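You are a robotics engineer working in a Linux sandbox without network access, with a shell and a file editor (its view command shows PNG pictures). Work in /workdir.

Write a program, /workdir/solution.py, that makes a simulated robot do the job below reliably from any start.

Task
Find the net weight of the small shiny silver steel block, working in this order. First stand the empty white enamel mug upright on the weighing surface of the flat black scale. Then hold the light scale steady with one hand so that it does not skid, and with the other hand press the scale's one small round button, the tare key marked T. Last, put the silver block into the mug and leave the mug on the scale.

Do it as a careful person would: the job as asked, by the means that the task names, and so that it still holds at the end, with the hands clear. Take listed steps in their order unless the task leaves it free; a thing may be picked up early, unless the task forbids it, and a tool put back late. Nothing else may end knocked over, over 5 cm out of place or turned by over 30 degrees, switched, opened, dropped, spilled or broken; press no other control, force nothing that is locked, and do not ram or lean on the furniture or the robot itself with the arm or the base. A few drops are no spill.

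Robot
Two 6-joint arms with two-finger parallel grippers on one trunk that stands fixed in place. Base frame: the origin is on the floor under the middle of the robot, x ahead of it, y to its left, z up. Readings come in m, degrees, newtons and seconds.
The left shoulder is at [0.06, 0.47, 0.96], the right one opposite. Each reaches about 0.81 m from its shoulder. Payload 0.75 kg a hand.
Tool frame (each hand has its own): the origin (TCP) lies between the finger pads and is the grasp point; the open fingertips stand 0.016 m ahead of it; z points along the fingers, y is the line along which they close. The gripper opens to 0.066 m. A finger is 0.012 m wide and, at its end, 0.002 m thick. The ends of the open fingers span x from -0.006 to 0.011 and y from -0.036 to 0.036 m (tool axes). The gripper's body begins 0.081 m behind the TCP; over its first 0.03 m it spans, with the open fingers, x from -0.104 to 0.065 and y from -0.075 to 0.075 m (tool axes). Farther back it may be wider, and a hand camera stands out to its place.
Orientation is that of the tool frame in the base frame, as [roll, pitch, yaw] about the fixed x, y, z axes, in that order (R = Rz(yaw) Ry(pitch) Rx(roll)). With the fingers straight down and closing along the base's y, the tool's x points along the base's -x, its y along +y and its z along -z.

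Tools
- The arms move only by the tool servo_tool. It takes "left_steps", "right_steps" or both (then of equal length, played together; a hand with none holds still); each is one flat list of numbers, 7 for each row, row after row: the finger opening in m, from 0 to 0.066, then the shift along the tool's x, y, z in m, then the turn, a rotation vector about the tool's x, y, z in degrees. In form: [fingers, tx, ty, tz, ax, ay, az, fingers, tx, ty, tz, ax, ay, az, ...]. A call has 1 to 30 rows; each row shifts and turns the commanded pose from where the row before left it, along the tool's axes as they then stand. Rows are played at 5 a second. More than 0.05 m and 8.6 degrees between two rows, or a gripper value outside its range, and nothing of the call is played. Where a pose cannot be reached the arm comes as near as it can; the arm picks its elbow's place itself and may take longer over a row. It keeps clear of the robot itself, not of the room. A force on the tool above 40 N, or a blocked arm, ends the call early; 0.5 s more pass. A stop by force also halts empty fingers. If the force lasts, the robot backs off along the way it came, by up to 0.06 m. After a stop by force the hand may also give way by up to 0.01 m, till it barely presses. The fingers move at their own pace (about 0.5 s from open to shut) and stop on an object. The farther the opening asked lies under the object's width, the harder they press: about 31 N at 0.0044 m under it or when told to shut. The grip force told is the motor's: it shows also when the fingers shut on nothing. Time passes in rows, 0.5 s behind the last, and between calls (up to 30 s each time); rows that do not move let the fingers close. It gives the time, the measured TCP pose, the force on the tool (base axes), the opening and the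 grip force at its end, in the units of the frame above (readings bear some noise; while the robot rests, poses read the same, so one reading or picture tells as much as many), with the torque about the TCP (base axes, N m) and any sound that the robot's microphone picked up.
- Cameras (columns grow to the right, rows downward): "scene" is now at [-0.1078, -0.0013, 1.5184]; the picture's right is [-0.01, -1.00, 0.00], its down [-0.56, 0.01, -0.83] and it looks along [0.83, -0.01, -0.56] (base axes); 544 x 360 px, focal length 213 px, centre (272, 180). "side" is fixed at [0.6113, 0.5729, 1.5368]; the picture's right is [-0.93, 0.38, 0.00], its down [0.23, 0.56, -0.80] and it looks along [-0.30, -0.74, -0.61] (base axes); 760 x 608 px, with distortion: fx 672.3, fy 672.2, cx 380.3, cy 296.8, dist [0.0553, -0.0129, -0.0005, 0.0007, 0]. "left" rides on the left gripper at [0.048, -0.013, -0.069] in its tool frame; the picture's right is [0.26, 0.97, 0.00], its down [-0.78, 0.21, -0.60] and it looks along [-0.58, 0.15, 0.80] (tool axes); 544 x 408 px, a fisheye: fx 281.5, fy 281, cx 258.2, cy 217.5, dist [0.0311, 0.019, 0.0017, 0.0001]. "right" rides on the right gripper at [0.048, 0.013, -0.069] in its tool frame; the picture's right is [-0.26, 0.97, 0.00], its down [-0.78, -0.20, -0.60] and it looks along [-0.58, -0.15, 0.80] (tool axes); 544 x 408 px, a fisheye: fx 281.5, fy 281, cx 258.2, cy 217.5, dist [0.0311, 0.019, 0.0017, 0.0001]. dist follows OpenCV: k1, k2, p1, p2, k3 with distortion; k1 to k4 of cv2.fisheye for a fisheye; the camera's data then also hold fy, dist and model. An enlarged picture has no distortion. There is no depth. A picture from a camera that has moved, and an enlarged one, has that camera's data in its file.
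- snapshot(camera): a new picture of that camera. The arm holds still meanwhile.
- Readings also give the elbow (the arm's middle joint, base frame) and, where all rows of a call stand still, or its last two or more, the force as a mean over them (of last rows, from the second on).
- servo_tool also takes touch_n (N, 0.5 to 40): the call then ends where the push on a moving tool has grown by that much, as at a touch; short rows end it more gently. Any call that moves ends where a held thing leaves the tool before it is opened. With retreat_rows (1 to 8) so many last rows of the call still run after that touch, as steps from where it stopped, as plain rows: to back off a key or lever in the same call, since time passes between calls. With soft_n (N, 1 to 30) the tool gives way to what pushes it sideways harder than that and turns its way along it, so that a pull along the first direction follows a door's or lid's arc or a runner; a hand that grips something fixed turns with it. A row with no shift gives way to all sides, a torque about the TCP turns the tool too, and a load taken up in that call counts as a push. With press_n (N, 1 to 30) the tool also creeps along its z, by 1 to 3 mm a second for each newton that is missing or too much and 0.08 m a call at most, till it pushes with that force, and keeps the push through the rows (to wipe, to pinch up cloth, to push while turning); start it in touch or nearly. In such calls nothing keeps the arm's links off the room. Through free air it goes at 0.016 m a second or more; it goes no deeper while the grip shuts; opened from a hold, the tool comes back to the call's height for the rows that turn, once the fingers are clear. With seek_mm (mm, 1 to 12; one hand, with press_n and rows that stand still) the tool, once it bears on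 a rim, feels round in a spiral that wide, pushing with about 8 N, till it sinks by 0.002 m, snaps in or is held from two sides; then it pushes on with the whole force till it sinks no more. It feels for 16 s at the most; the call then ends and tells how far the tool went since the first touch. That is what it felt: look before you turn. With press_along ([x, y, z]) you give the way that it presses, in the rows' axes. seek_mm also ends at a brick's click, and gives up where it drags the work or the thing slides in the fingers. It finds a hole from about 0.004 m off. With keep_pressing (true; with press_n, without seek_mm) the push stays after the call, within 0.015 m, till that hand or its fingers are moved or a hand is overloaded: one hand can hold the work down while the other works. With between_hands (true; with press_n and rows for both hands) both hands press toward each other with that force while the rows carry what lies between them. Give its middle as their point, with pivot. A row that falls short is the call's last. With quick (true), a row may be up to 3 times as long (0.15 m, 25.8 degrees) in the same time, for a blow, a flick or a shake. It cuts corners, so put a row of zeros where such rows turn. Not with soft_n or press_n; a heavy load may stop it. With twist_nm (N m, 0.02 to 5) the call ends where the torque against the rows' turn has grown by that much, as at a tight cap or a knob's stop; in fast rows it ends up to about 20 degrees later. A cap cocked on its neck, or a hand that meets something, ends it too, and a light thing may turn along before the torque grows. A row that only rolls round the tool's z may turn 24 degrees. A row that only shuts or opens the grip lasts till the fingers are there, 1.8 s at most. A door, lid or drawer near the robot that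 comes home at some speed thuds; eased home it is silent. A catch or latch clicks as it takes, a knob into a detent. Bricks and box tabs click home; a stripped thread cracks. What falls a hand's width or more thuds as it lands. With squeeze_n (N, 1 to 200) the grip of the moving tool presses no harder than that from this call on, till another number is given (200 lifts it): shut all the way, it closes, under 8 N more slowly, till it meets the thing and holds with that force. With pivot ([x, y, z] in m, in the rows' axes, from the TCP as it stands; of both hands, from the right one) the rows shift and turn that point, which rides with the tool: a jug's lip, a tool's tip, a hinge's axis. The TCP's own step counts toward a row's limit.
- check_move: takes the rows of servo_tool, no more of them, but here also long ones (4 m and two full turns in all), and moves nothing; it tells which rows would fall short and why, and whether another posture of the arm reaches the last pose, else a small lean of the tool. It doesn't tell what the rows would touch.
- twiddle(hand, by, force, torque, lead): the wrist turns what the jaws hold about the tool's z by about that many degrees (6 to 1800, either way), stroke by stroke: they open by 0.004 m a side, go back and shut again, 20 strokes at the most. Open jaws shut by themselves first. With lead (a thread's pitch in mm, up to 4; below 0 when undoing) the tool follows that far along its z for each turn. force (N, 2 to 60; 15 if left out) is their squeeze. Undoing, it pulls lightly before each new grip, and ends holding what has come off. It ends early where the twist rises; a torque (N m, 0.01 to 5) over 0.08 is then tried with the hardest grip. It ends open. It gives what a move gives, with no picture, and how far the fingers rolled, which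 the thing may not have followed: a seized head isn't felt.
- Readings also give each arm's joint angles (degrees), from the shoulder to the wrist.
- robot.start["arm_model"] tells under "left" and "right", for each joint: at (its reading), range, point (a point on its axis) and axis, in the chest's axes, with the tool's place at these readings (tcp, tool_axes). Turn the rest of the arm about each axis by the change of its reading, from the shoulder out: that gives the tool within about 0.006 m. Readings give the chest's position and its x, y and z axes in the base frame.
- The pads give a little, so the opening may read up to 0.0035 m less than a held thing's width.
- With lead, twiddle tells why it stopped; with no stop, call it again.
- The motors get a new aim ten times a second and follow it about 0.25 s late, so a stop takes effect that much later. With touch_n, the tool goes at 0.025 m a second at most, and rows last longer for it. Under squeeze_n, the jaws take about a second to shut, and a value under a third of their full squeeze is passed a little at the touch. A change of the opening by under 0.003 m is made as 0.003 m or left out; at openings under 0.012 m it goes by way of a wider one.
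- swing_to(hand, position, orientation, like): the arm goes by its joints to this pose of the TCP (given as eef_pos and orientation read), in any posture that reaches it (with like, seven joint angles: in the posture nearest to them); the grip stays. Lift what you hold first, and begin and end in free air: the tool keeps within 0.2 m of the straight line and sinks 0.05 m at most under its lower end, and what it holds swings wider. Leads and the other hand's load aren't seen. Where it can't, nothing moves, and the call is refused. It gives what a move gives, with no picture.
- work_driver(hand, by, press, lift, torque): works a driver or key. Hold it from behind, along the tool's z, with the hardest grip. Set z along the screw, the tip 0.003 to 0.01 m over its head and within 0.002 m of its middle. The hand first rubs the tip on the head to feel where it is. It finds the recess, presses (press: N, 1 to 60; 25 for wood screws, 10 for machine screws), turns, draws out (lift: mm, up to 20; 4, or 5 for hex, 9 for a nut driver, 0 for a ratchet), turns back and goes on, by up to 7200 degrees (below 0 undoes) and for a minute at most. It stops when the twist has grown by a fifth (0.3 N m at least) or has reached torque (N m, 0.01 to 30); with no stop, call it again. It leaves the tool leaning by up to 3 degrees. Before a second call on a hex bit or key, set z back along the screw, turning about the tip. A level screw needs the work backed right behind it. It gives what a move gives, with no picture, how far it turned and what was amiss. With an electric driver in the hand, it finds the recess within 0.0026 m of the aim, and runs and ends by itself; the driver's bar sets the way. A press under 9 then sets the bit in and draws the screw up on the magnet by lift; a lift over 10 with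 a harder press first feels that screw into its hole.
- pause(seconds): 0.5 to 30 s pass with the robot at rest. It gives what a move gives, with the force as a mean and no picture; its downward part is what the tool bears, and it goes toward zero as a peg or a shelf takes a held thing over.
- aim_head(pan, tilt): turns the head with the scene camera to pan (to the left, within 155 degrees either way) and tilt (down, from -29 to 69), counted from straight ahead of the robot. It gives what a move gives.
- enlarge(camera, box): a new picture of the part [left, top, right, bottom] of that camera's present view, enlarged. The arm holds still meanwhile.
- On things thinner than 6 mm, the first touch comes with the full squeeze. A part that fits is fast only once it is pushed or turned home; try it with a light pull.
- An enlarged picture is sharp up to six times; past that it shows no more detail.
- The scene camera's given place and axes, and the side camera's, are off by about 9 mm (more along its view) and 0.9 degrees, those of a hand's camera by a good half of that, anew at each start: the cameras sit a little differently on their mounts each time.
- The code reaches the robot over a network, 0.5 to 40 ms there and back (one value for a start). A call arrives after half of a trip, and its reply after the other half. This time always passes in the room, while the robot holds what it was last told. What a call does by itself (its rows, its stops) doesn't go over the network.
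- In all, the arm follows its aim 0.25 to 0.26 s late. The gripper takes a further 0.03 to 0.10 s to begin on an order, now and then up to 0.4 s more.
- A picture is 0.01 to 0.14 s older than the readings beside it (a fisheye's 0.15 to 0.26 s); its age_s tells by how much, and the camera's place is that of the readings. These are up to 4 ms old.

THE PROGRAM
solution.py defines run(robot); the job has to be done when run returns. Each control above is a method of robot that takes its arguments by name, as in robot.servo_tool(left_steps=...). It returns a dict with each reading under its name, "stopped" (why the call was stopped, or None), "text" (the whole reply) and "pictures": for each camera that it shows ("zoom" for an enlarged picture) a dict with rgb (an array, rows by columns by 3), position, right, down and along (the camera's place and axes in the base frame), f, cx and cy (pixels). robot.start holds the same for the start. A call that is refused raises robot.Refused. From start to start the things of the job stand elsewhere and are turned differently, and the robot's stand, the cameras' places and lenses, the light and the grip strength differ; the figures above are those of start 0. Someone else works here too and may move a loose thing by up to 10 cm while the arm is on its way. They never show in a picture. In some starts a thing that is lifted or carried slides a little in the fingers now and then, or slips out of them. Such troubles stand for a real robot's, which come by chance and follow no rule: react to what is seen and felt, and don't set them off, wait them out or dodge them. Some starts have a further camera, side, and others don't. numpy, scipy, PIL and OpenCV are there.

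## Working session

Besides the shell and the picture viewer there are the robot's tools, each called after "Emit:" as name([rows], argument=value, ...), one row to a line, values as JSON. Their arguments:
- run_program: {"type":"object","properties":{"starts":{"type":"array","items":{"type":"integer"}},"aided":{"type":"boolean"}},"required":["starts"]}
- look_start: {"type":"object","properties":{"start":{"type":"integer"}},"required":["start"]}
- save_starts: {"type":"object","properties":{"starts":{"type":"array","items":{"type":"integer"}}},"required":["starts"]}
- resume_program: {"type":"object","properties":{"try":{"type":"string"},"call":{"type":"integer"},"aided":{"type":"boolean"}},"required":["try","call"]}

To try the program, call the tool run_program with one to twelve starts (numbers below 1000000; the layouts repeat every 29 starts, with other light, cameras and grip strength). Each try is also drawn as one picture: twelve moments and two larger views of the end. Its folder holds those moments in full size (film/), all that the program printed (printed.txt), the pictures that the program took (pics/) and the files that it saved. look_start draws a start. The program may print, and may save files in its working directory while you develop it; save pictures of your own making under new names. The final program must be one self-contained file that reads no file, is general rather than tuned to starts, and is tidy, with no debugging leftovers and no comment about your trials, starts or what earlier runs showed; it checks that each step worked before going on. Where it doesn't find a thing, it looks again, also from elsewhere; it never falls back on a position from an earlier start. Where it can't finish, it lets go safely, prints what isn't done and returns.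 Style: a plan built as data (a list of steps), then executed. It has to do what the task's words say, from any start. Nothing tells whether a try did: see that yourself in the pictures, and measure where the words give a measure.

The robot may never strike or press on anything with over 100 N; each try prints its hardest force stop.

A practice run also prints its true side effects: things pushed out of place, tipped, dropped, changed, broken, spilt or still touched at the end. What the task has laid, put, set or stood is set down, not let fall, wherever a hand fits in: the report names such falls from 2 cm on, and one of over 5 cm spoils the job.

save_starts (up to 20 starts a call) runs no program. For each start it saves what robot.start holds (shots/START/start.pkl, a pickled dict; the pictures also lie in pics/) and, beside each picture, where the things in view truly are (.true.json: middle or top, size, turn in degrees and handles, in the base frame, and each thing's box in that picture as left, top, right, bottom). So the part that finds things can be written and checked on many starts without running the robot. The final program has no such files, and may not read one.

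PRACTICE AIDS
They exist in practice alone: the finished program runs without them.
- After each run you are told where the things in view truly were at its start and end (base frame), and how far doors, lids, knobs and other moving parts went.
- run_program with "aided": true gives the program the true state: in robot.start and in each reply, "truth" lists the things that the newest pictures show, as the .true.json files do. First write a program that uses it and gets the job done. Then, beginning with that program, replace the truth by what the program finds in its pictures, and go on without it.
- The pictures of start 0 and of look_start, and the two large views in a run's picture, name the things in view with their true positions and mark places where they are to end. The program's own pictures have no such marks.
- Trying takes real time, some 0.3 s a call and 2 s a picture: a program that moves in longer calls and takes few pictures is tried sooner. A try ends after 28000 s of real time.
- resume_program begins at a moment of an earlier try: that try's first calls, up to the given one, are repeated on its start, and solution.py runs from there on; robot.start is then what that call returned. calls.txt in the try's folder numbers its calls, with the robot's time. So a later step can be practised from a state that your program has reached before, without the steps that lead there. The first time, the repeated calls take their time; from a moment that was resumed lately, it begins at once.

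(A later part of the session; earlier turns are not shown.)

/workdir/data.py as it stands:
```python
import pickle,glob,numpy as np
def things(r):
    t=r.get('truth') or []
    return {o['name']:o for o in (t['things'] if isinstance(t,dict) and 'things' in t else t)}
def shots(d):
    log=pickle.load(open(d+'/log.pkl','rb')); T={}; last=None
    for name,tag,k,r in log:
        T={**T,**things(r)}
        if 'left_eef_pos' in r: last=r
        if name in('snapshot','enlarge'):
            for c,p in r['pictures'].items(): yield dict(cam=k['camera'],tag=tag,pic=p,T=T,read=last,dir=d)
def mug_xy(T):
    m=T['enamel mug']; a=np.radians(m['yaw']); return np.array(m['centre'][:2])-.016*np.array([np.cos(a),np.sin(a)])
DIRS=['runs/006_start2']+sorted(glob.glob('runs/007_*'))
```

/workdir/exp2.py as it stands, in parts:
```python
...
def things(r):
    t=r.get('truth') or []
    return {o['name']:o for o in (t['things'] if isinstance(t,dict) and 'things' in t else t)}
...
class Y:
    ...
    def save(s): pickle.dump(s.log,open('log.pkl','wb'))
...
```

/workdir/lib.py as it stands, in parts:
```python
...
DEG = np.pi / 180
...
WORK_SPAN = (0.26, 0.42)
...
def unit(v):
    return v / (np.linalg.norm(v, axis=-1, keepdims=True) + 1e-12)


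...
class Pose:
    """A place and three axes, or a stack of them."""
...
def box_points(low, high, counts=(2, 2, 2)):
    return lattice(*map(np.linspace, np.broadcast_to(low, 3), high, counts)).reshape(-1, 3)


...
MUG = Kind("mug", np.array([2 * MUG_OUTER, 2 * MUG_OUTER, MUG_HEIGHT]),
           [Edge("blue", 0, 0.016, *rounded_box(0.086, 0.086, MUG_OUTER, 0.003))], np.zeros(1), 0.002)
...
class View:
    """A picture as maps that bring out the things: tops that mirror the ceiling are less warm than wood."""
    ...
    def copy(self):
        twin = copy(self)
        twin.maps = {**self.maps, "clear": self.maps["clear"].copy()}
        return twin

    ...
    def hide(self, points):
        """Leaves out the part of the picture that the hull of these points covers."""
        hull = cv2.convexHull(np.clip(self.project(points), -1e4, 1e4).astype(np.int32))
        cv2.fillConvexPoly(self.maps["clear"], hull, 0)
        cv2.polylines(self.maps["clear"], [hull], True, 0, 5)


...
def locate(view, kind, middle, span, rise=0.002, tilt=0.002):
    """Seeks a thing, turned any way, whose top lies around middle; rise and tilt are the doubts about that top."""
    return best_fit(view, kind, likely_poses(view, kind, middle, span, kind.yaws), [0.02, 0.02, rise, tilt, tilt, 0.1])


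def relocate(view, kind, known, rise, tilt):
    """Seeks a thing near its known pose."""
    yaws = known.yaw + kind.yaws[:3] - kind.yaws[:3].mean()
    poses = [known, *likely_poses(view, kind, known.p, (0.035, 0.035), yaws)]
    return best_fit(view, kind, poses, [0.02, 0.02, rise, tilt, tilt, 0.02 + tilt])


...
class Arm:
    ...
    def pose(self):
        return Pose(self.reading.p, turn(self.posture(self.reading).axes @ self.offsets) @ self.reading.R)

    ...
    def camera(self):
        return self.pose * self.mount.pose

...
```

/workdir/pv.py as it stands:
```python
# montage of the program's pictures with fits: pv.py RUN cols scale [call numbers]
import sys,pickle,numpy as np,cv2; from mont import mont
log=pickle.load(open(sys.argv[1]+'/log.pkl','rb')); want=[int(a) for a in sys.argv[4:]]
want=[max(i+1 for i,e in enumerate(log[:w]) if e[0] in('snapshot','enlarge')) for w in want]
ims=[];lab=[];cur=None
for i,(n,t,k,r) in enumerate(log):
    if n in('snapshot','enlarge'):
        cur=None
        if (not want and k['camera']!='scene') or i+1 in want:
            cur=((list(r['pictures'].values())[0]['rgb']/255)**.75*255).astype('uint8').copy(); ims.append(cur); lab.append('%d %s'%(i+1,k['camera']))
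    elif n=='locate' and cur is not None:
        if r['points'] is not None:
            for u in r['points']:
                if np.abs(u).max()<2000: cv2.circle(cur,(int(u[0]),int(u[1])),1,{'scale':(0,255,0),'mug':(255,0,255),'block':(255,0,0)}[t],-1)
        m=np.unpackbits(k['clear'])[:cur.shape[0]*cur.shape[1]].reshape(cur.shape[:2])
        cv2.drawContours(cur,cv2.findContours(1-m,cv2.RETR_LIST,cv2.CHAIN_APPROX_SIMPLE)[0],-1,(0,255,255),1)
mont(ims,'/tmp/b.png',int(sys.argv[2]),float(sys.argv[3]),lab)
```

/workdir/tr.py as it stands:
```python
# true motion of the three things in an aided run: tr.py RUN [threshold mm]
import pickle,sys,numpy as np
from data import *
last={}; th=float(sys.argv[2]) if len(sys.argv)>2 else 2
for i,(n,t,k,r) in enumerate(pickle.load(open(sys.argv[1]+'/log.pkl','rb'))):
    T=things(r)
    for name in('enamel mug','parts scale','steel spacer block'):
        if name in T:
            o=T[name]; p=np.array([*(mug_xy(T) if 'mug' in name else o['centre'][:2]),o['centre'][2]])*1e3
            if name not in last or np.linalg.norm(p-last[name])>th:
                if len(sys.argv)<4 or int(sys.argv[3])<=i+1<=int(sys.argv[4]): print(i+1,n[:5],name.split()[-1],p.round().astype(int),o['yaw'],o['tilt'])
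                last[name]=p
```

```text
truly, parts that move: parts scale tare button slides from 0 (shut) to 2 (open) mm: -0 at the start, -0 to 1.2 on the way, -0 at the end; dial gauge plunger slides from 0 (shut) to 30 (open) mm: -0 at the start, -0 to -0 on the way, -0 at the end; tapper spindle slides from 0 (shut) to 12 (open) mm: 0 at the start, 0 to 0 on the way, 0 at the end; paint shaker switch turns from 0 (shut) to 50 (open) degrees: -0 at the start, -0 to -0 on the way, -0 at the end; screwdriver drawer slides from 0 (shut) to 328 (open) mm: 0 at the start, 0 to 0 on the way, 0 at the end; soldering station dial turns from 0 (shut) to 200 (open) degrees: 0 at the start, 0 to 0 on the way, 0 at the end; tape drawer slides from 0 (shut) to 328 (open) mm: 0 at the start, 0 to 0 on the way, 0 at the end; ultrasonic cleaner switch turns from 0 (shut) to 50 (open) degrees: -0 at the start, -0 to -0 on the way, -0 at the end
Trying to stand the mug on the scale: the mug is not where it was
Done; the display shows a net weight of 140 g.

start 164: the program ran to its end; ended at 175 s after 118 calls; force stops 0; side effects: none; picture: runs/025_start164/film.png
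truly, at the start (base frame, m): enamel mug middle [0.372, -0.02, 0.94], turned 142.0 degrees; parts scale pan top [0.524, 0.17, 0.918], turned 176.0 degrees; parts scale middle [0.525, 0.188, 0.909], turned 176.0 degrees; hydraulic shop press middle [-2.18, -0.47, 0.765], turned 90.0 degrees; parts scale tare button middle [0.476, 0.278, 0.919], slid to -0.0 (shut 0.0, open 0.002); steel spacer block middle [0.382, 0.159, 0.907], turned -145.0 degrees; wire splice with sleeve middle [0.4, -0.55, 0.907], turned 100.0 degrees; tinned lug on a board middle [0.4, -0.37, 0.911], turned -90.0 degrees; dial gauge plunger middle [0.55, -0.29, 1.054], slid to -0.0 (shut 0.0, open 0.03); solder spool middle [0.5, -0.403, 0.914], turned -90.0 degrees; tapper spindle middle [0.46, -0.81, 1.06], slid to 0.0 (shut 0.0, open 0.012); dial gauge stand middle [0.563, -0.29, 0.995], turned -90.0 degrees; finishing rag middle [0.533, 0.364, 0.902], its own corners [[0.613, 0.328, 0.901], [0.609, 0.328, 0.903], [0.46, 0.331, 0.901], [0.457, 0.334, 0.901]], 55% lying open; powder coated bracket middle [0.34, 0.55, 0.917], turned 100.0 degrees; tapper crank middle [0.46, -0.869, 1.151], turned to 0.0 degrees (shut 0.0, open 4320.0)
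truly, at the end (base frame, m): enamel mug middle [0.51, 0.175, 0.958], turned -164.0 degrees; parts scale pan top [0.526, 0.174, 0.918], turned 176.0 degrees; parts scale middle [0.527, 0.191, 0.909], turned 176.0 degrees; hydraulic shop press middle [-2.18, -0.47, 0.765], turned 90.0 degrees; parts scale tare button middle [0.479, 0.282, 0.919], slid to -0.0 (shut 0.0, open 0.002); steel spacer block middle [0.532, 0.175, 0.929], turned -40.0 degrees; powder coated bracket middle [0.34, 0.55, 0.917], turned 100.0 degrees; wire splice with sleeve middle [0.4, -0.55, 0.907], turned 100.0 degrees; tinned lug on a board middle [0.4, -0.37, 0.911], turned -90.0 degrees; gummed carburetor middle [0.42, 0.65, 0.926], turned 105.0 degrees; solder spool middle [0.5, -0.403, 0.914], turned -90.0 degrees; dial gauge plunger middle [0.55, -0.29, 1.054], slid to -0.0 (shut 0.0, open 0.03); finishing rag middle [0.533, 0.364, 0.902], its own corners [[0.613, 0.328, 0.901], [0.609, 0.328, 0.903], [0.46, 0.331, 0.901], [0.457, 0.334, 0.901]], 55% lying open; tapper spindle middle [0.46, -0.81, 1.06], slid to 0.0 (shut 0.0, open 0.012); dial gauge stand middle [0.563, -0.29, 0.995], turned -90.0 degrees; tapper crank middle [0.46, -0.869, 1.151], turned to 0.0 degrees (shut 0.0, open 4320.0)
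truly, parts that move: parts scale tare button slides from 0 (shut) to 2 (open) mm: -0 at the start, -0 to 1.9 on the way, -0 at the end; dial gauge plunger slides from 0 (shut) to 30 (open) mm: -0 at the start, -0 to -0 on the way, -0 at the end; tapper spindle slides from 0 (shut) to 12 (open) mm: 0 at the start, 0 to 0 on the way, 0 at the end; tapper crank turns from 0 (shut) to 4320 (open) degrees: 0 at the start, 0 to 0 on the way, 0 at the end; paint shaker switch turns from 0 (shut) to 50 (open) degrees: -0 at the start, -0 to -0 on the way, -0 at the end; paint shaker cradle turns from -40 (shut) to 40 (open) degrees: -40 at the start, -40 to -40 on the way, -40 at the end; ultrasonic cleaner switch turns from 0 (shut) to 50 (open) degrees: -0 at the start, -0 to -0 on the way, -0 at the end; tape drawer slides from 0 (shut) to 328 (open) mm: 0 at the start, 0 to 0 on the way, 0 at the end
Done; the display shows a net weight of 140 g.

start 165: the program ran to its end; ended at 216 s after 140 calls; force stops 0; side effects: none; picture: runs/025_start165/film.png
truly, at the start (base frame, m): enamel mug middle [0.348, -0.019, 0.94], turned -170.0 degrees; parts scale pan top [0.503, 0.217, 0.918], turned 11.0 degrees; parts scale middle [0.506, 0.199, 0.909], turned 11.0 degrees; parts scale tare button middle [0.577, 0.125, 0.919], slid to -0.0 (shut 0.0, open 0.002); steel spacer block middle [0.344, 0.098, 0.907], turned 107.0 degrees; wire splice with sleeve middle [0.4, -0.55, 0.907], turned 100.0 degrees; tinned lug on a board middle [0.4, -0.37, 0.911], turned -90.0 degrees; dial gauge plunger middle [0.55, -0.29, 1.054], slid to -0.0 (shut 0.0, open 0.03); solder spool middle [0.5, -0.403, 0.914], turned -90.0 degrees; dial gauge stand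 middle [0.563, -0.29, 0.995], turned -90.0 degrees; tapper spindle middle [0.46, -0.81, 1.06], slid to 0.0 (shut 0.0, open 0.012); finishing rag middle [0.533, 0.364, 0.902], its own corners [[0.613, 0.328, 0.901], [0.609, 0.328, 0.903], [0.46, 0.331, 0.901], [0.457, 0.334, 0.901]], 55% lying open; powder coated bracket middle [0.34, 0.55, 0.917], turned 100.0 degrees
truly, at the end (base frame, m): enamel mug middle [0.591, 0.131, 0.96], turned -167.0 degrees; parts scale pan top [0.503, 0.217, 0.918], turned 11.0 degrees; parts scale middle [0.506, 0.199, 0.909], turned 11.0 degrees; parts scale tare button middle [0.577, 0.125, 0.919], slid to -0.0 (shut 0.0, open 0.002); steel spacer block middle [0.344, 0.098, 0.907], turned 107.0 degrees; powder coated bracket middle [0.34, 0.55, 0.917], turned 100.0 degrees; wire splice with sleeve middle [0.4, -0.55, 0.907], turned 100.0 degrees; tinned lug on a board middle [0.4, -0.37, 0.911], turned -90.0 degrees; gummed carburetor middle [0.42, 0.65, 0.926], turned 105.0 degrees; solder spool middle [0.5, -0.403, 0.914], turned -90.0 degrees; dial gauge plunger middle [0.55, -0.29, 1.054], slid to -0.0 (shut 0.0, open 0.03); finishing rag middle [0.533, 0.364, 0.902], its own corners [[0.613, 0.328, 0.901], [0.609, 0.328, 0.903], [0.46, 0.331, 0.901], [0.457, 0.334, 0.901]], 55% lying open; tapper spindle middle [0.46, -0.81, 1.06], slid to 0.0 (shut 0.0, open 0.012); dial gauge stand middle [0.563, -0.29, 0.995], turned -90.0 degrees
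truly, parts that move: parts scale tare button slides from 0 (shut) to 2 (open) mm: -0 at the start, -0 to -0 on the way, -0 at the end; dial gauge plunger slides from 0 (shut) to 30 (open) mm: -0 at the start, -0 to -0 on the way, -0 at the end; tapper spindle slides from 0 (shut) to 12 (open) mm: 0 at the start, 0 to 0 on the way, 0 at the end; paint shaker switch turns from 0 (shut) to 50 (open) degrees: -0 at the start, -0 to -0 on the way, -0 at the end; tape drawer slides from 0 (shut) to 328 (open) mm: 0 at the start, 0 to 0 on the way, 0 at the end; ultrasonic cleaner switch turns from 0 (shut) to 50 (open) degrees: -0 at the start, -0 to -0 on the way, -0 at the end; paint shaker cradle turns from -40 (shut) to 40 (open) degrees: -40 at the start, -40 to -40 on the way, -40 at the end; screwdriver drawer slides from 0 (shut) to 328 (open) mm: -0 at the start, -0 to -0 on the way, -0 at the end
Trying to hold the scale and press its tare key: the hand met something on its way to the key
Trying to stand the mug on the scale: the mug can't be brought to its place
Trying to stand the mug on the scale: the mug can't be brought to its place
Trying to stand the mug on the scale: the mug can't be brought to its place
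Trying to stand the mug on the scale: the mug can't be brought to its place
Trying to stand the mug on the scale: the mug can't be brought to its place
Trying to stand the mug on the scale: the mug can't be brought to its place
Not done: stand the mug on the scale; hold the scale and press its tare key; put the block into the mug

start 170: the program ran to its end; ended at 205 s after 134 calls; force stops 0; side effects: none; picture: runs/025_start170/film.png
truly, at the start (base frame, m): enamel mug middle [0.463, -0.072, 0.94], turned -11.0 degrees; parts scale pan top [0.607, 0.127, 0.918], turned 180.0 degrees; parts scale middle [0.607, 0.145, 0.909], turned 180.0 degrees; parts scale tare button middle [0.552, 0.231, 0.919], slid to -0.0 (shut 0.0, open 0.002); steel spacer block middle [0.418, 0.086, 0.907], turned 156.0 degrees; tinned lug on a board middle [0.45, -0.42, 0.911], turned -90.0 degrees; wire splice with sleeve middle [0.45, -0.6, 0.907], turned 100.0 degrees; dial gauge plunger middle [0.6, -0.34, 1.054], slid to -0.0 (shut 0.0, open 0.03); solder spool middle [0.55, -0.453, 0.914], turned -90.0 degrees; finishing rag middle [0.583, 0.314, 0.902], its own corners [[0.663, 0.278, 0.901], [0.659, 0.278, 0.903], [0.51, 0.281, 0.901], [0.507, 0.284, 0.901]], 55% lying open; dial gauge stand middle [0.613, -0.34, 0.995], turned -90.0 degrees; powder coated bracket middle [0.39, 0.5, 0.917], turned 100.0 degrees
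truly, at the end (base frame, m): enamel mug middle [0.619, 0.122, 0.958], turned 12.0 degrees; parts scale pan top [0.61, 0.13, 0.918], turned 180.0 degrees; parts scale middle [0.61, 0.148, 0.909], turned 180.0 degrees; parts scale tare button middle [0.555, 0.235, 0.919], slid to -0.0 (shut 0.0, open 0.002); steel spacer block middle [0.618, 0.106, 0.942], turned -35.0 degrees; powder coated bracket middle [0.39, 0.5, 0.917], turned 100.0 degrees; tinned lug on a board middle [0.45, -0.42, 0.911], turned -90.0 degrees; gummed carburetor middle [0.47, 0.6, 0.926], turned 105.0 degrees; wire splice with sleeve middle [0.45, -0.6, 0.907], turned 100.0 degrees; dial gauge plunger middle [0.6, -0.34, 1.054], slid to -0.0 (shut 0.0, open 0.03); solder spool middle [0.55, -0.453, 0.914], turned -90.0 degrees; finishing rag middle [0.583, 0.314, 0.902], its own corners [[0.663, 0.278, 0.901], [0.659, 0.278, 0.903], [0.51, 0.281, 0.901], [0.507, 0.284, 0.901]], 55% lying open; dial gauge stand middle [0.613, -0.34, 0.995], turned -90.0 degrees
truly, parts that move: parts scale tare button slides from 0 (shut) to 2 (open) mm: -0 at the start, -0 to 1.6 on the way, -0 at the end; dial gauge plunger slides from 0 (shut) to 30 (open) mm: -0 at the start, -0 to -0 on the way, -0 at the end; paint shaker switch turns from 0 (shut) to 50 (open) degrees: -0 at the start, -0 to -0 on the way, -0 at the end; paint shaker cradle turns from -40 (shut) to 40 (open) degrees: -40 at the start, -40 to -40 on the way, -40 at the end; ultrasonic cleaner switch turns from 0 (shut) to 50 (open) degrees: -0 at the start, -0 to -0 on the way, -0 at the end; tape drawer slides from 0 (shut) to 328 (open) mm: 0 at the start, 0 to 0 on the way, 0 at the end; screwdriver drawer slides from 0 (shut)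 to 328 (open) mm: -0 at the start, -0 to -0 on the way, -0 at the end; soldering station dial turns from 0 (shut) to 200 (open) degrees: 0 at the start, 0 to 0 on the way, 0 at the end
Trying to stand the mug on the scale: the mug is not where it was
Done; the display shows a net weight of 140 g.

start 171: the program ran to its end; ended at 220 s after 144 calls; force stops 0; side effects: none; picture: runs/025_start171/film.png
truly, at the start (base frame, m): enamel mug middle [0.384, -0.086, 0.94], turned -14.0 degrees; parts scale pan top [0.496, 0.104, 0.918], turned 86.0 degrees; parts scale middle [0.514, 0.103, 0.909], turned 86.0 degrees; parts scale tare button middle [0.604, 0.152, 0.919], slid to -0.0 (shut 0.0, open 0.002); steel spacer block middle [0.315, 0.171, 0.907], turned -144.0 degrees; tinned lug on a board middle [0.4, -0.42, 0.911], turned -90.0 degrees; wire splice with sleeve middle [0.4, -0.6, 0.907], turned 100.0 degrees; dial gauge plunger middle [0.55, -0.34, 1.054], slid to -0.0 (shut 0.0, open 0.03); solder spool middle [0.5, -0.453, 0.914], turned -90.0 degrees; dial gauge stand middle [0.563, -0.34, 0.995], turned -90.0 degrees; finishing rag middle [0.533, 0.314, 0.902], its own corners [[0.613, 0.278, 0.901], [0.609, 0.278, 0.903], [0.46, 0.281, 0.901], [0.457, 0.284, 0.901]], 55% lying open; tapper spindle middle [0.46, -0.86, 1.06], slid to 0.0 (shut 0.0, open 0.012)
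truly, at the end (base frame, m): enamel mug middle [0.486, 0.09, 0.958], turned -33.0 degrees; parts scale pan top [0.496, 0.104, 0.918], turned 86.0 degrees; parts scale middle [0.514, 0.103, 0.909], turned 86.0 degrees; parts scale tare button middle [0.604, 0.152, 0.919], slid to -0.0 (shut 0.0, open 0.002); steel spacer block middle [0.48, 0.09, 0.929], turned -52.0 degrees; powder coated bracket middle [0.34, 0.5, 0.917], turned 100.0 degrees; tinned lug on a board middle [0.4, -0.42, 0.911], turned -90.0 degrees; gummed carburetor middle [0.42, 0.6, 0.926], turned 105.0 degrees; wire splice with sleeve middle [0.4, -0.6, 0.907], turned 100.0 degrees; dial gauge plunger middle [0.55, -0.34, 1.054], slid to -0.0 (shut 0.0, open 0.03); solder spool middle [0.5, -0.453, 0.914], turned -90.0 degrees; dial gauge stand middle [0.563, -0.34, 0.995], turned -90.0 degrees; finishing rag middle [0.533, 0.314, 0.902], its own corners [[0.613, 0.278, 0.901], [0.609, 0.278, 0.903], [0.46, 0.281, 0.901], [0.457, 0.284, 0.901]], 55% lying open
truly, parts that move: parts scale tare button slides from 0 (shut) to 2 (open) mm: -0 at the start, -0 to 2 on the way, -0 at the end; dial gauge plunger slides from 0 (shut) to 30 (open) mm: -0 at the start, -0 to -0 on the way, -0 at the end; tapper spindle slides from 0 (shut) to 12 (open) mm: 0 at the start, 0 to 0 on the way, 0 at the end; paint shaker switch turns from 0 (shut) to 50 (open) degrees: -0 at the start, -0 to -0 on the way, -0 at the end; paint shaker cradle turns from -40 (shut) to 40 (open) degrees: -40 at the start, -40 to -40 on the way, -40 at the end; tape drawer slides from 0 (shut) to 328 (open) mm: 0 at the start, 0 to 0 on the way, 0 at the end; ultrasonic cleaner switch turns from 0 (shut) to 50 (open) degrees: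 -0 at the start, -0 to -0 on the way, -0 at the end; screwdriver drawer slides from 0 (shut) to 328 (open) mm: 0 at the start, 0 to 0 on the way, 0 at the end
Done; the display shows a net weight of 140 g.

start 173: the program ran to its end; ended at 222 s after 150 calls; force stops 0; side effects: none; picture: runs/025_start173/film.png
truly, at the start (base frame, m): enamel mug middle [0.359, -0.006, 0.94], turned -103.0 degrees; parts scale pan top [0.538, 0.29, 0.918], turned 2.0 degrees; parts scale middle [0.539, 0.272, 0.909], turned 2.0 degrees; hydraulic shop press middle [-2.18, -0.37, 0.765], turned 90.0 degrees; parts scale tare button middle [0.598, 0.188, 0.919], slid to -0.0 (shut 0.0, open 0.002); steel spacer block middle [0.333, 0.326, 0.907], turned 22.0 degrees; wire splice with sleeve middle [0.4, -0.45, 0.907], turned 100.0 degrees; tapper spindle middle [0.46, -0.71, 1.06], slid to 0.0 (shut 0.0, open 0.012); tinned lug on a board middle [0.4, -0.27, 0.911], turned -90.0 degrees; tapper crank middle [0.46, -0.769, 1.151], turned to 0.0 degrees (shut 0.0, open 4320.0); solder spool middle [0.5, -0.303, 0.914], turned -90.0 degrees; dial gauge plunger middle [0.55, -0.19, 1.054], slid to -0.0 (shut 0.0, open 0.03); finishing rag middle [0.533, 0.464, 0.902], its own corners [[0.613, 0.428, 0.901], [0.609, 0.428, 0.903], [0.46, 0.431, 0.901], [0.457, 0.434, 0.901]], 55% lying open; marker drawer middle [0.476, -0.548, 0.765], slid to 0.0 (shut 0.0, open 0.328); powder coated bracket middle [0.34, 0.65, 0.917], turned 100.0 degrees; dial gauge stand middle [0.563, -0.19, 0.995], turned -90.0 degrees
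truly, at the end (base frame, m): enamel mug middle [0.524, 0.277, 0.958], turned -122.0 degrees; parts scale pan top [0.541, 0.27, 0.918], turned 1.0 degrees; parts scale middle [0.541, 0.252, 0.909], turned 1.0 degrees; hydraulic shop press middle [-2.18, -0.37, 0.765], turned 90.0 degrees; parts scale tare button middle [0.598, 0.167, 0.919], slid to -0.0 (shut 0.0, open 0.002); steel spacer block middle [0.539, 0.28, 0.929], turned -30.0 degrees; wire splice with sleeve middle [0.4, -0.45, 0.907], turned 100.0 degrees; powder coated bracket middle [0.34, 0.65, 0.917], turned 100.0 degrees; tinned lug on a board middle [0.4, -0.27, 0.911], turned -90.0 degrees; tapper crank middle [0.46, -0.769, 1.151], turned to 0.0 degrees (shut 0.0, open 4320.0); finishing rag middle [0.533, 0.464, 0.902], its own corners [[0.613, 0.428, 0.901], [0.609, 0.428, 0.903], [0.46, 0.431, 0.901], [0.457, 0.434, 0.901]], 55% lying open; gummed carburetor middle [0.42, 0.75, 0.926], turned 105.0 degrees; solder spool middle [0.5, -0.303, 0.914], turned -90.0 degrees; dial gauge plunger middle [0.55, -0.19, 1.054], slid to -0.0 (shut 0.0, open 0.03)
truly, parts that move: parts scale tare button slides from 0 (shut) to 2 (open) mm: -0 at the start, -0 to 1.8 on the way, -0 at the end; tapper spindle slides from 0 (shut) to 12 (open) mm: 0 at the start, 0 to 0 on the way, 0 at the end; tapper crank turns from 0 (shut) to 4320 (open) degrees: 0 at the start, 0 to 0 on the way, 0 at the end; dial gauge plunger slides from 0 (shut) to 30 (open) mm: -0 at the start, -0 to -0 on the way, -0 at the end; marker drawer slides from 0 (shut) to 328 (open) mm: 0 at the start, 0 to 0 on the way, 0 at the end; paint shaker switch turns from 0 (shut) to 50 (open) degrees: -0 at the start, -0 to -0 on the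 way, -0 at the end; paint shaker cradle turns from -40 (shut) to 40 (open) degrees: -40 at the start, -40 to -40 on the way, -40 at the end; ultrasonic cleaner switch turns from 0 (shut) to 50 (open) degrees: -0 at the start, -0 to -0 on the way, -0 at the end
Done; the display shows a net weight of 140 g.
```

```bash
cd /workdir && ./nv runs/025_start165 | sed -n 8,26p; python3 tr.py runs/025_start165 3; echo; ./nv runs/025_start150 | sed -n 4,60p | cut -c1-125; python3 tr.py runs/025_start150 4 | grep -v block | head -50
```

```text
 45 44.1 grip l ((0.03),) w 0.0299 0.0 
 52 49.8 SURVEY scale [-3.1 -3.7 0. ] -0.5 mug [-3.6 -2.4 -0.2] -7.3 block [-4.7 -2.4 1.1] -2.8 end 1.4
 58 56.5 MEASURE r scale ok scale [ 4.2 -3.8 0.4] 0.2 mug [-3.3 -9.9 -0.1] -7.3 block [ 2.7 -2.4 1.5] -2.8
 65 64.8 MEASURE l scale ok scale [-1. 0. 0.7] -0.1 mug [-41.5 33.9 0.2] -7.3 block [-2.6 1.4 1.8] -2.8
 65 64.8 plan Tare 9.0 right False
 74 79.2 MEASURE r scale ok scale [-3.6 1.2 0.9] 0.6 mug [-44.1 35.1 0.5] -7.3 block [-5.1 2.6 2. ] -2.8
 75 81.0 grip r (0,) w 0.0 23.0 
 85 92.9 READ press r False miss [ 3.4 1.2 -2.8] bear 9.7 F [5.6, 8.2, 11.6] scale [506. 199. 918.]
 91 98.8 MEASURE l scale ok scale [0.9 1. 2.5] 0.1 mug [-72.6 30.4 1. ] -12.3 block [-0.7 2.3 3.5] -2.8
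 92 100.5 grip l (0,) w 0.0228 30.1 
 93 101.5 SETBACK the hand met something on its way to the key
 95 107.0 !! servo_tool None : click
104 114.8 SURVEY scale [-2.5 -3.1 0. ] -0.3 mug [ 115.9 -289.6 -19.6] 127.0 block [-4.2 -2.2 1.1] -2.8 end 4.6
110 121.4 MEASURE l scale ok scale [-0.7 0.6 1.3] -0.1 mug [ 117.8 -285.9 -18.2] 127.0 block [-2.4 1.5 2.4] -2.8
116 128.6 MEASURE l mug ok scale [-0.7 0.6 1.3] -0.1 mug [ 125.9 -259.9 -22.5] 127.0 block [-2.4 1.5 2.4] -2.8
116 128.6 plan Move inf
116 128.6 SETBACK the mug can't be brought to its place
122 130.8 SURVEY scale [-2.4 -3.1 0. ] -0.3 mug [ 116.5 -289.6 -19.5] 123.0 block [-4.1 -2.2 1.1] -2.8 end 5.8
128 137.4 MEASURE l scale ok scale [-0.7 0.9 0.9] -0.1 mug [ 118.2 -285.7 -18.6] 123.0 block [-2.4 1.7 2. ] -2.8
1 swing mug [364 -16 940] -170.0 0
1 swing scale [506 199 909] 11.0 0
1 swing block [344  98 907] 107.0 0
32 servo mug [367 -18 940] -164.0 0
33 servo mug [369 -15 974] -166.0 3
34 servo mug [387  17 980] -168.0 2
35 servo mug [420  92 985] -174.0 3
36 servo mug [458 161 983] -178.0 3
37 servo mug [494 230 982] 177.0 2
40 servo mug [492 234 960] 177.0 2
41 servo mug [494 231 959] 177.0 2
61 servo mug [500 224 958] 178.0 0
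62 pause mug [528 189 958] 178.0 0
87 servo mug [560 195 960] -177.0 3
92 servo mug [564 182 960] -172.0 4
93 servo mug [574 168 968] -172.0 28
94 servo mug [ 572  183 1007] -173.0 28
95 servo mug [607 135 960] -167.0 7

 22 17.5 grip l (0,) w 0.0 16.4 
 39 35.9 SURVEY scale [-3.8 16.2 0. ] -0.0 mug [-5.5 17.2 -0.1] 45.0 block [-4.4 16. -0.1] -0.0 end 1.5
 45 43.2 MEASURE l scale ok scale [-0.4 -1. -3.2] -0.1 mug [-2.2 0. -3.3] 45.0 block [-1. -1.2 -3.3] -0.0
 51 47.9 MEASURE l mug ok scale [-0.4 -1. -3.2] -0.1 mug [-0.7 -0.2 -3.6] 45.0 block [-1. -1.2 -3.3] -0.0
 51 47.9 plan Move 0.2 goal t11 grip t12
 57 54.3 MEASURE l mug ok scale [ 1.1 -3.1 1.8] -0.2 mug [-0.1 -1.4 -0.2] 45.0 block [ 0.5 -3.3 1.7] -0.0
 58 55.9 grip l (0.044,) w 0.0439 0.0 
 63 61.2 grip l (0,) w 0.0364 21.2 
 63 61.2 SETBACK the mug is not well in the fingers
 64 62.4 grip l ((0.03),) w 0.0364 20.6 
 72 68.3 SURVEY scale [-3.9 16.1 0. ] 0.1 mug [-4.6 17.5 -0.2] -6.0 block [-4.6 15.8 -0.1] 0.1 end 2.4
 78 75.6 MEASURE l scale ok scale [-0.7 -0.6 -3.3] -0.0 mug [-1.3 0.8 -3.5] -6.0 block [-1.4 -0.9 -3.4] 0.1
 84 80.2 MEASURE l mug ok scale [-0.7 -0.6 -3.3] -0.0 mug [ 0.7 -0.1 -3.3] -6.0 block [-1.4 -0.9 -3.4] 0.1
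 84 80.2 plan Move 0.2 goal t12 grip t11
 90 86.8 MEASURE l mug ok scale [ 0.9 -2.7 2.1] -0.1 mug [ 1.1 -1.2 -0.1] -6.0 block [ 0.2 -2.9 2. ] 0.1
 91 88.4 grip l (0.044,) w 0.0439 0.1 
 96 94.0 grip l (0,) w 0.004 21.0 
107 105.7 grip l ((0.03),) w 0.0299 0.1 
114 111.1 SURVEY scale [-3.4 16.1 0. ] -0.1 mug [-1.9 18.5 -0.2] -9.1 block [-4.3 16.1 -0.1] 0.1 end 3.6
120 118.2 MEASURE r scale ok scale [ -6.7 -16.2 16. ] -1.1 mug [-22.9 -64.4 16.2] -9.1 block [ -7.6 -16.3 15.9] 0.1
129 131.2 MEASURE l scale ok scale [ 0. 0.3 -4.1] 0.1 mug [-16.2 -47.8 -4. ] -9.1 block [-0.8 0.3 -4.2] 0.1
129 131.2 plan Tare 19.3 right False
138 145.4 MEASURE r scale ok scale [-5.2 -8.3 9. ] -1.3 mug [-21.6 -41. 8.1] -9.1 block [-6. -8.4 8.9] 0.1
139 147.2 grip r (0,) w 0.0 16.5 
150 161.1 READ press r False miss [-0.7 4.8 -9. ] bear 9.0 F [3.1, 8.0, 10.7] scale [545. 252. 918.]
156 166.9 MEASURE l scale ok scale [ 0.3 -2.6 1.4] 0.0 mug [-16.1 -35.3 0.5] -9.1 block [-0.5 -2.7 1.3] 0.1
157 168.7 grip l (0,) w 0.0 16.5 
161 173.2 READ hold False w 0.0 bear 8.9 scale [545. 252. 918.]
163 175.4 !! servo_tool None : click
163 175.4 READ press l True miss [ 1.1 -0.5 -2.8] bear -10.4 F [16.9, -11.9, 10.8] scale [545. 252. 918.]
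165 177.7 READ hold False w 0.0 bear 8.9 scale [545. 252. 918.]
175 191.4 SURVEY scale [-3.8 16. 0. ] -0.1 mug [-2.3 18.3 -0.2] -125.0 block [-4.5 16. -0.1] 0.0 end 5.2
182 198.7 MEASURE l scale ok scale [ 0. -1.3 -2.3] -0.1 mug [ 1.2 -1.6 -1.5] -125.0 block [-0.7 -1.4 -2.4] 0.0
188 205.3 MEASURE l scale ok scale [ 1.4 -2.5 1.2] -0.1 mug [-3.4 -5.5 2.6] -125.0 block [ 0.6 -2.5 1.1] 0.0
188 205.3 READ weigh 0 scale [545. 252. 918.]
195 211.2 SURVEY scale [-3.4 16.3 0. ] 0.0 mug [-1.9 18.3 -0.2] -125.0 block [-4.1 16.2 -0.1] 0.2 end 6.4
201 222.3 MEASURE l scale FAILED scale [-3.4 16.3 0. ] 0.0 mug [24.1 70.3 -0.2] -125.0 block [-4.1 16.2 -0.1] 0.2
201 222.3 SETBACK the scale is not where it was
208 229.2 SURVEY scale [-4.5 15.4 0. ] -0.2 mug [-4. 17.3 -0.4] -93.0 block [-4. 16.3 -0.1] -0.2 end 6.6
214 235.2 MEASURE l scale ok scale [ 1.6 -1.4 0.4] -0.2 mug [ 0.4 -0.7 0.4] -93.0 block [ 2.1 -0.5 0.3] -0.2
220 241.6 MEASURE l mug ok scale [ 0.5 -0.7 -3.5] -0.1 mug [-0.2 0.6 -2.4] -93.0 block [ 1.1 0.2 -3.5] -0.2
220 241.6 plan Move 0.1 goal t0 grip t0
227 252.0 MEASURE l mug ok scale [ 0.5 -0.7 -3.5] -0.1 mug [ 0.4 0.2 -1. ] -93.0 block [ 1.1 0.2 -3.5] -0.2
228 253.5 grip l (0.044,) w 0.0439 0.0 
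233 259.1 grip l (0,) w 0.0031 20.6 
243 268.3 grip l ((0.03),) w 0.0301 0.0 
250 275.4 SURVEY scale [-3.6 16.1 0. ] -0.0 mug [-3.1 18.6 -0.2] -97.0 block [-4.4 16. -0.1] -0.0 end 7.4
256 282.5 MEASURE r scale ok scale [ 0.4 1.7 -0.1] -0.5 mug [1.2 4.7 1. ] -97.0 block [-0.5 1.6 -0.2] -0.0
265 294.5 MEASURE l scale ok scale [ 1.8 -2.3 1.8] -0.1 mug [ 0.9 -1.5 1.6] -97.0 block [ 1. -2.4 1.7] -0.0
265 294.5 plan Tare 8.5 right False
274 307.2 MEASURE r scale ok scale [-3.2 -5.6 4.4] -0.8 mug [-4.1 -4.7 4.2] -97.0 block [-4. -5.7 4.3] -0.0
275 309.0 grip r (0,) w 0.0 16.2 
287 323.4 READ press r False miss [ 0.3 4.8 -4.5] bear 9.9 F [3.6, 6.7, 10.9] scale [545. 252. 918.]
293 329.1 MEASURE l scale ok scale [ 0.3 -2.5 -0.2] -0.3 mug [-0.7 -1.7 -0.4] -97.0 block [-0.6 -2.6 -0.3] -0.0
294 331.1 grip l (0,) w 0.0 16.6 
298 335.2 READ hold False w 0.0 bear 9.8 scale [545. 252. 918.]
303 340.9 !! servo_tool None : click
1 swing mug [437  81 940] 95.0 0
1 swing scale [548 293 909] -3.0 0
28 servo scale [548 284 909] -3.0 0
29 servo scale [546 266 909] -3.0 0
30 servo scale [545 252 909] -3.0 0
61 servo mug [437  75 944] 93.0 19
62 servo mug [437  62 940] 93.0 0
65 servo mug [432  65 978] 94.0 1
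66 servo mug [422  62 940] 58.0 0
97 servo mug [423  65 986] 61.0 1
98 servo mug [432  81 978] 63.0 2
99 servo mug [467 148 989] 71.0 1
100 servo mug [504 217 988] 80.0 1
101 servo mug [540 286 987] 89.0 1
104 servo mug [538 286 967] 89.0 1
105 servo mug [540 286 961] 89.0 1
198 pause mug [514 233 958] 89.0 0
234 servo mug [511 236 977] 92.0 2
235 servo mug [537 289 984] 96.0 2
238 servo mug [537 289 960] 96.0 2
```

```bash
cd /workdir && python3 pv.py runs/025_start165 3 1 65 104 116; cp /tmp/b.png /tmp/c.png; python3 pv.py runs/025_start150 3 1 39 120 51; python3 -c "
from PIL import Image
a,b=Image.open('/tmp/c.png'),Image.open('/tmp/b.png'); c=Image.new('RGB',(a.width,a.height+b.height)); c.paste(a,(0,0)); c.paste(b,(0,a.height)); c.save('/tmp/b.png')"; ./nv runs/025_start165 100 116 | grep locate;  ./nv runs/025_start150 116 120 | grep -E 'locate|lean'
```

```text
101 114.8 locate scale 0.92 218/180 sd 1.1
102 114.8 locate mug 0.61 54/88 sd 3.1
103 114.8 locate mug 0.66 58/88 sd 3.1
104 114.8 locate block 1.00 44/44 sd 1.6
109 121.4 locate scale 0.89 125/180 sd 0.4
110 121.4 locate mug None
115 128.6 locate scale None
116 128.6 locate mug 0.68 60/88 sd 2.8
119 118.2 locate scale 0.82 166/180 sd 1.0
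119 118.2 lean r seen [3.8 2.1 0.4] sd [0.2 0.2 0.2] offs [ 0.1 -1. 1.7 -0.5 1.6]
120 118.2 locate mug 0.67 59/88 sd 2.5
```

View /tmp/b.png

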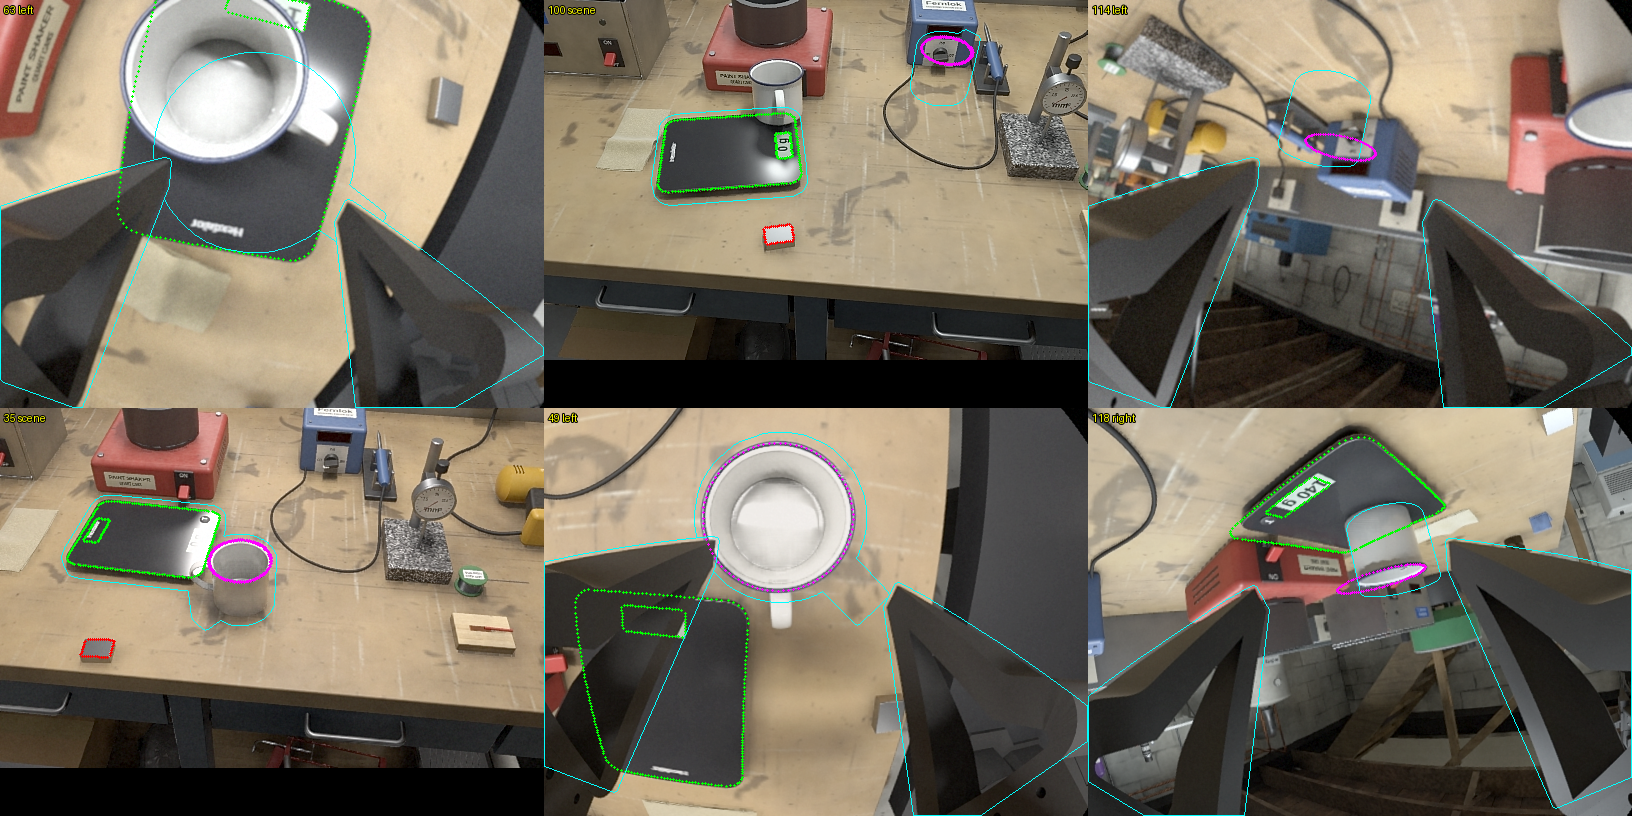

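```bash
cd /workdir && cat > mc.py <<'E'
# collect every logged picture in which the mug was sought, with the truth
import pickle,numpy as np,glob; from lib import *; from data import *
cases=[]
for run in sorted(glob.glob('runs/02[1-9]_*')):
    log=pickle.load(open(run+'/log.pkl','rb')); T={}; seen=set()
    named={int(l.split()[0]) for l in open(run+'/notes.txt') if ' mug ok' in l or ' mug FAILED' in l}
    for i,(n,t,k,r) in enumerate(log):
        if n!='locate': T.update(things(r))
        if n in('enlarge','snapshot'): pic=list(r['pictures'].values())[0]; cam=k['camera']; new=True
        if n=='locate' and t=='mug' and new and T:
            new=False; m=T['enamel mug']; p=np.array([*mug_xy(T),m['centre'][2]+.04]); key=tuple((p*100).round())
            if (cam!='scene' and len(k['poses'])==4) or (cam=='scene' and key not in seen): cases.append(dict(run=run[5:],i=i+1,cam=cam,pic=pic,k=k,p=p,yaw=m['yaw']*DEG,tilt=m['tilt'],named=i+1 in named))
            if cam=='scene': seen.add(key)
pickle.dump(cases,open('/tmp/mugcases.pkl','wb')); print(len(cases))
E
python3 mc.py; cat > ms7.py <<'E'
import pickle,numpy as np,lib; from lib import *
from multiprocessing import Pool
cases=pickle.load(open('/tmp/mugcases.pkl','rb'))
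def view_of(c):
    v=View(c['pic'],Pose(*c['k']['camera'])); v.maps['clear']=np.unpackbits(c['k']['clear'])[:v.maps['clear'].size].reshape(v.maps['clear'].shape).astype(np.float32); return v
def f(c):
    v=view_of(c); k=c['k']; p=c['p']; out=[]; el=np.degrees(np.arcsin(unit(v.camera.p-p)[2]))
    for tilt in(.005,.03):
        if c['cam']=='scene':
            g=locate(v,MUG,np.array([.48,.05,p[2]]),WORK_SPAN,tilt=tilt); w=v.copy(); w.hide(p+box_points([-.09,-.09,-.08],[.09,.09,0]))
            o=max((locate(w,MUG,np.array([.48,.05,z]),WORK_SPAN,tilt=tilt) for z in(.98,.998)),key=lambda o:o.share*(o.count>=35) if o else 0)
        else: g=relocate(v,MUG,Pose(*k['poses'][0]),k['spread'][2],tilt); o=None
        out.append((g and (g.share,g.count,(g.pose.p-p)*1e3,g.pose),o and (o.share,o.count)))
    return c['run'],c['i'],c['cam'],c['named'],el,out
if __name__=='__main__':
    with Pool(2) as p: R=p.map(f,cases,8)
    pickle.dump(R,open('/tmp/R.pkl','wb'))
E
python3 ms7.py; cat > ms8.py <<'E'
import pickle,numpy as np; from lib import *
R=pickle.load(open('/tmp/R.pkl','rb')); np.set_printoptions(precision=2,suppress=True,linewidth=160)
for j in(0,1):
    H=[r for r in R if r[2]=='scene']; print('tilt',j,'head true low',sorted((round(float(r[5][j][0][0]),2) if r[5][j][0] else 0,r[0],r[1]) for r in H)[:6])
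    print('  phantoms',sorted(round(float(r[5][j][1][0]),2) for r in H if r[5][j][1] and r[5][j][1][1]>=35)[-12:])
    for named in(True,False):
      for lo,hi in((-90,15),(15,25),(25,35),(35,50),(50,91)):
        S=[r for r in R if r[2]!='scene' and r[3]==named and lo<=r[4]<hi]; F=[r[5][j][0] for r in S if r[5][j][0]]
        if F:
            e=np.array([np.linalg.norm(g[2]) for g in F]); s=np.array([g[0] for g in F]); print('  named' if named else '  side ',lo,hi,len(S),len(F),'err',np.percentile(e,[50,90,100]),'share',np.percentile(s,[0,5,20]),'share of bad',np.sort(s[e>22]))
E
python3 ms8.py
```

```text
956
tilt 0 head true low [(0.61, '025_start165', 102), (0.77, '025_start159', 89), (0.78, '023_start71', 117), (0.92, '024_start138', 92), (0.93, '023_start66', 189), (0.93, '024_start129', 53)]
  phantoms [0.68, 0.68, 0.68, 0.68, 0.69, 0.69, 0.69, 0.69, 0.7, 0.7, 0.72, 0.72]
  named 25 35 41 38 err [  6.65 289.69 292.76] share [0.6  0.62 0.93] share of bad [0.6  0.61 0.62 0.65 0.65 0.68]
  named 35 50 65 61 err [ 5.16  9.22 13.84] share [0.89 0.96 1.  ] share of bad []
  named 50 91 116 111 err [ 3.81  7.63 12.24] share [0.85 1.   1.  ] share of bad []
  side  -90 15 172 37 err [ 8.64 26.4  70.23] share [0.65 0.66 0.8 ] share of bad [0.65 0.66 0.67 0.72 0.76 0.78 0.89 1.  ]
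  side  15 25 119 42 err [ 5.44 11.3  20.75] share [0.74 0.89 0.99] share of bad []
  side  25 35 151 64 err [ 4.75 11.17 33.62] share [0.64 0.69 0.97] share of bad [0.64]
  side  35 50 66 48 err [  3.     7.67 107.28] share [0.8  0.84 0.97] share of bad [0.8]
  side  50 91 91 83 err [3.31 5.85 9.15] share [0.82 0.97 1.  ] share of bad []
tilt 1 head true low [(0.78, '023_start71', 117), (0.89, '025_start157', 51), (0.9, '023_start72', 117), (0.9, '024_start125', 115), (0.9, '024_start125', 233), (0.91, '025_start159', 89)]
  phantoms [0.75, 0.75, 0.75, 0.76, 0.77, 0.77, 0.77, 0.77, 0.78, 0.78, 0.78, 0.81]
  named 25 35 41 38 err [  6.86 290.16 293.59] share [0.64 0.66 0.96] share of bad [0.64 0.64 0.66 0.67 0.67 0.68]
  named 35 50 65 61 err [ 5.    9.49 13.81] share [0.91 0.97 1.  ] share of bad []
  named 50 91 116 112 err [ 3.79  7.47 12.25] share [1. 1. 1.] share of bad []
  side  -90 15 172 31 err [ 8.35 26.42 43.62] share [0.63 0.74 0.9 ] share of bad [0.63 0.7  0.78 1.   1.  ]
  side  15 25 119 43 err [ 4.42 11.84 19.89] share [0.77 0.95 0.99] share of bad []
  side  25 35 151 68 err [ 5.44 12.64 33.05] share [0.67 0.91 1.  ] share of bad [0.67]
  side  35 50 66 48 err [  2.89   8.21 106.54] share [0.79 0.86 1.  ] share of bad [0.79]
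  side  50 91 91 82 err [3.21 5.87 9.31] share [0.78 0.97 1.  ] share of bad []
```

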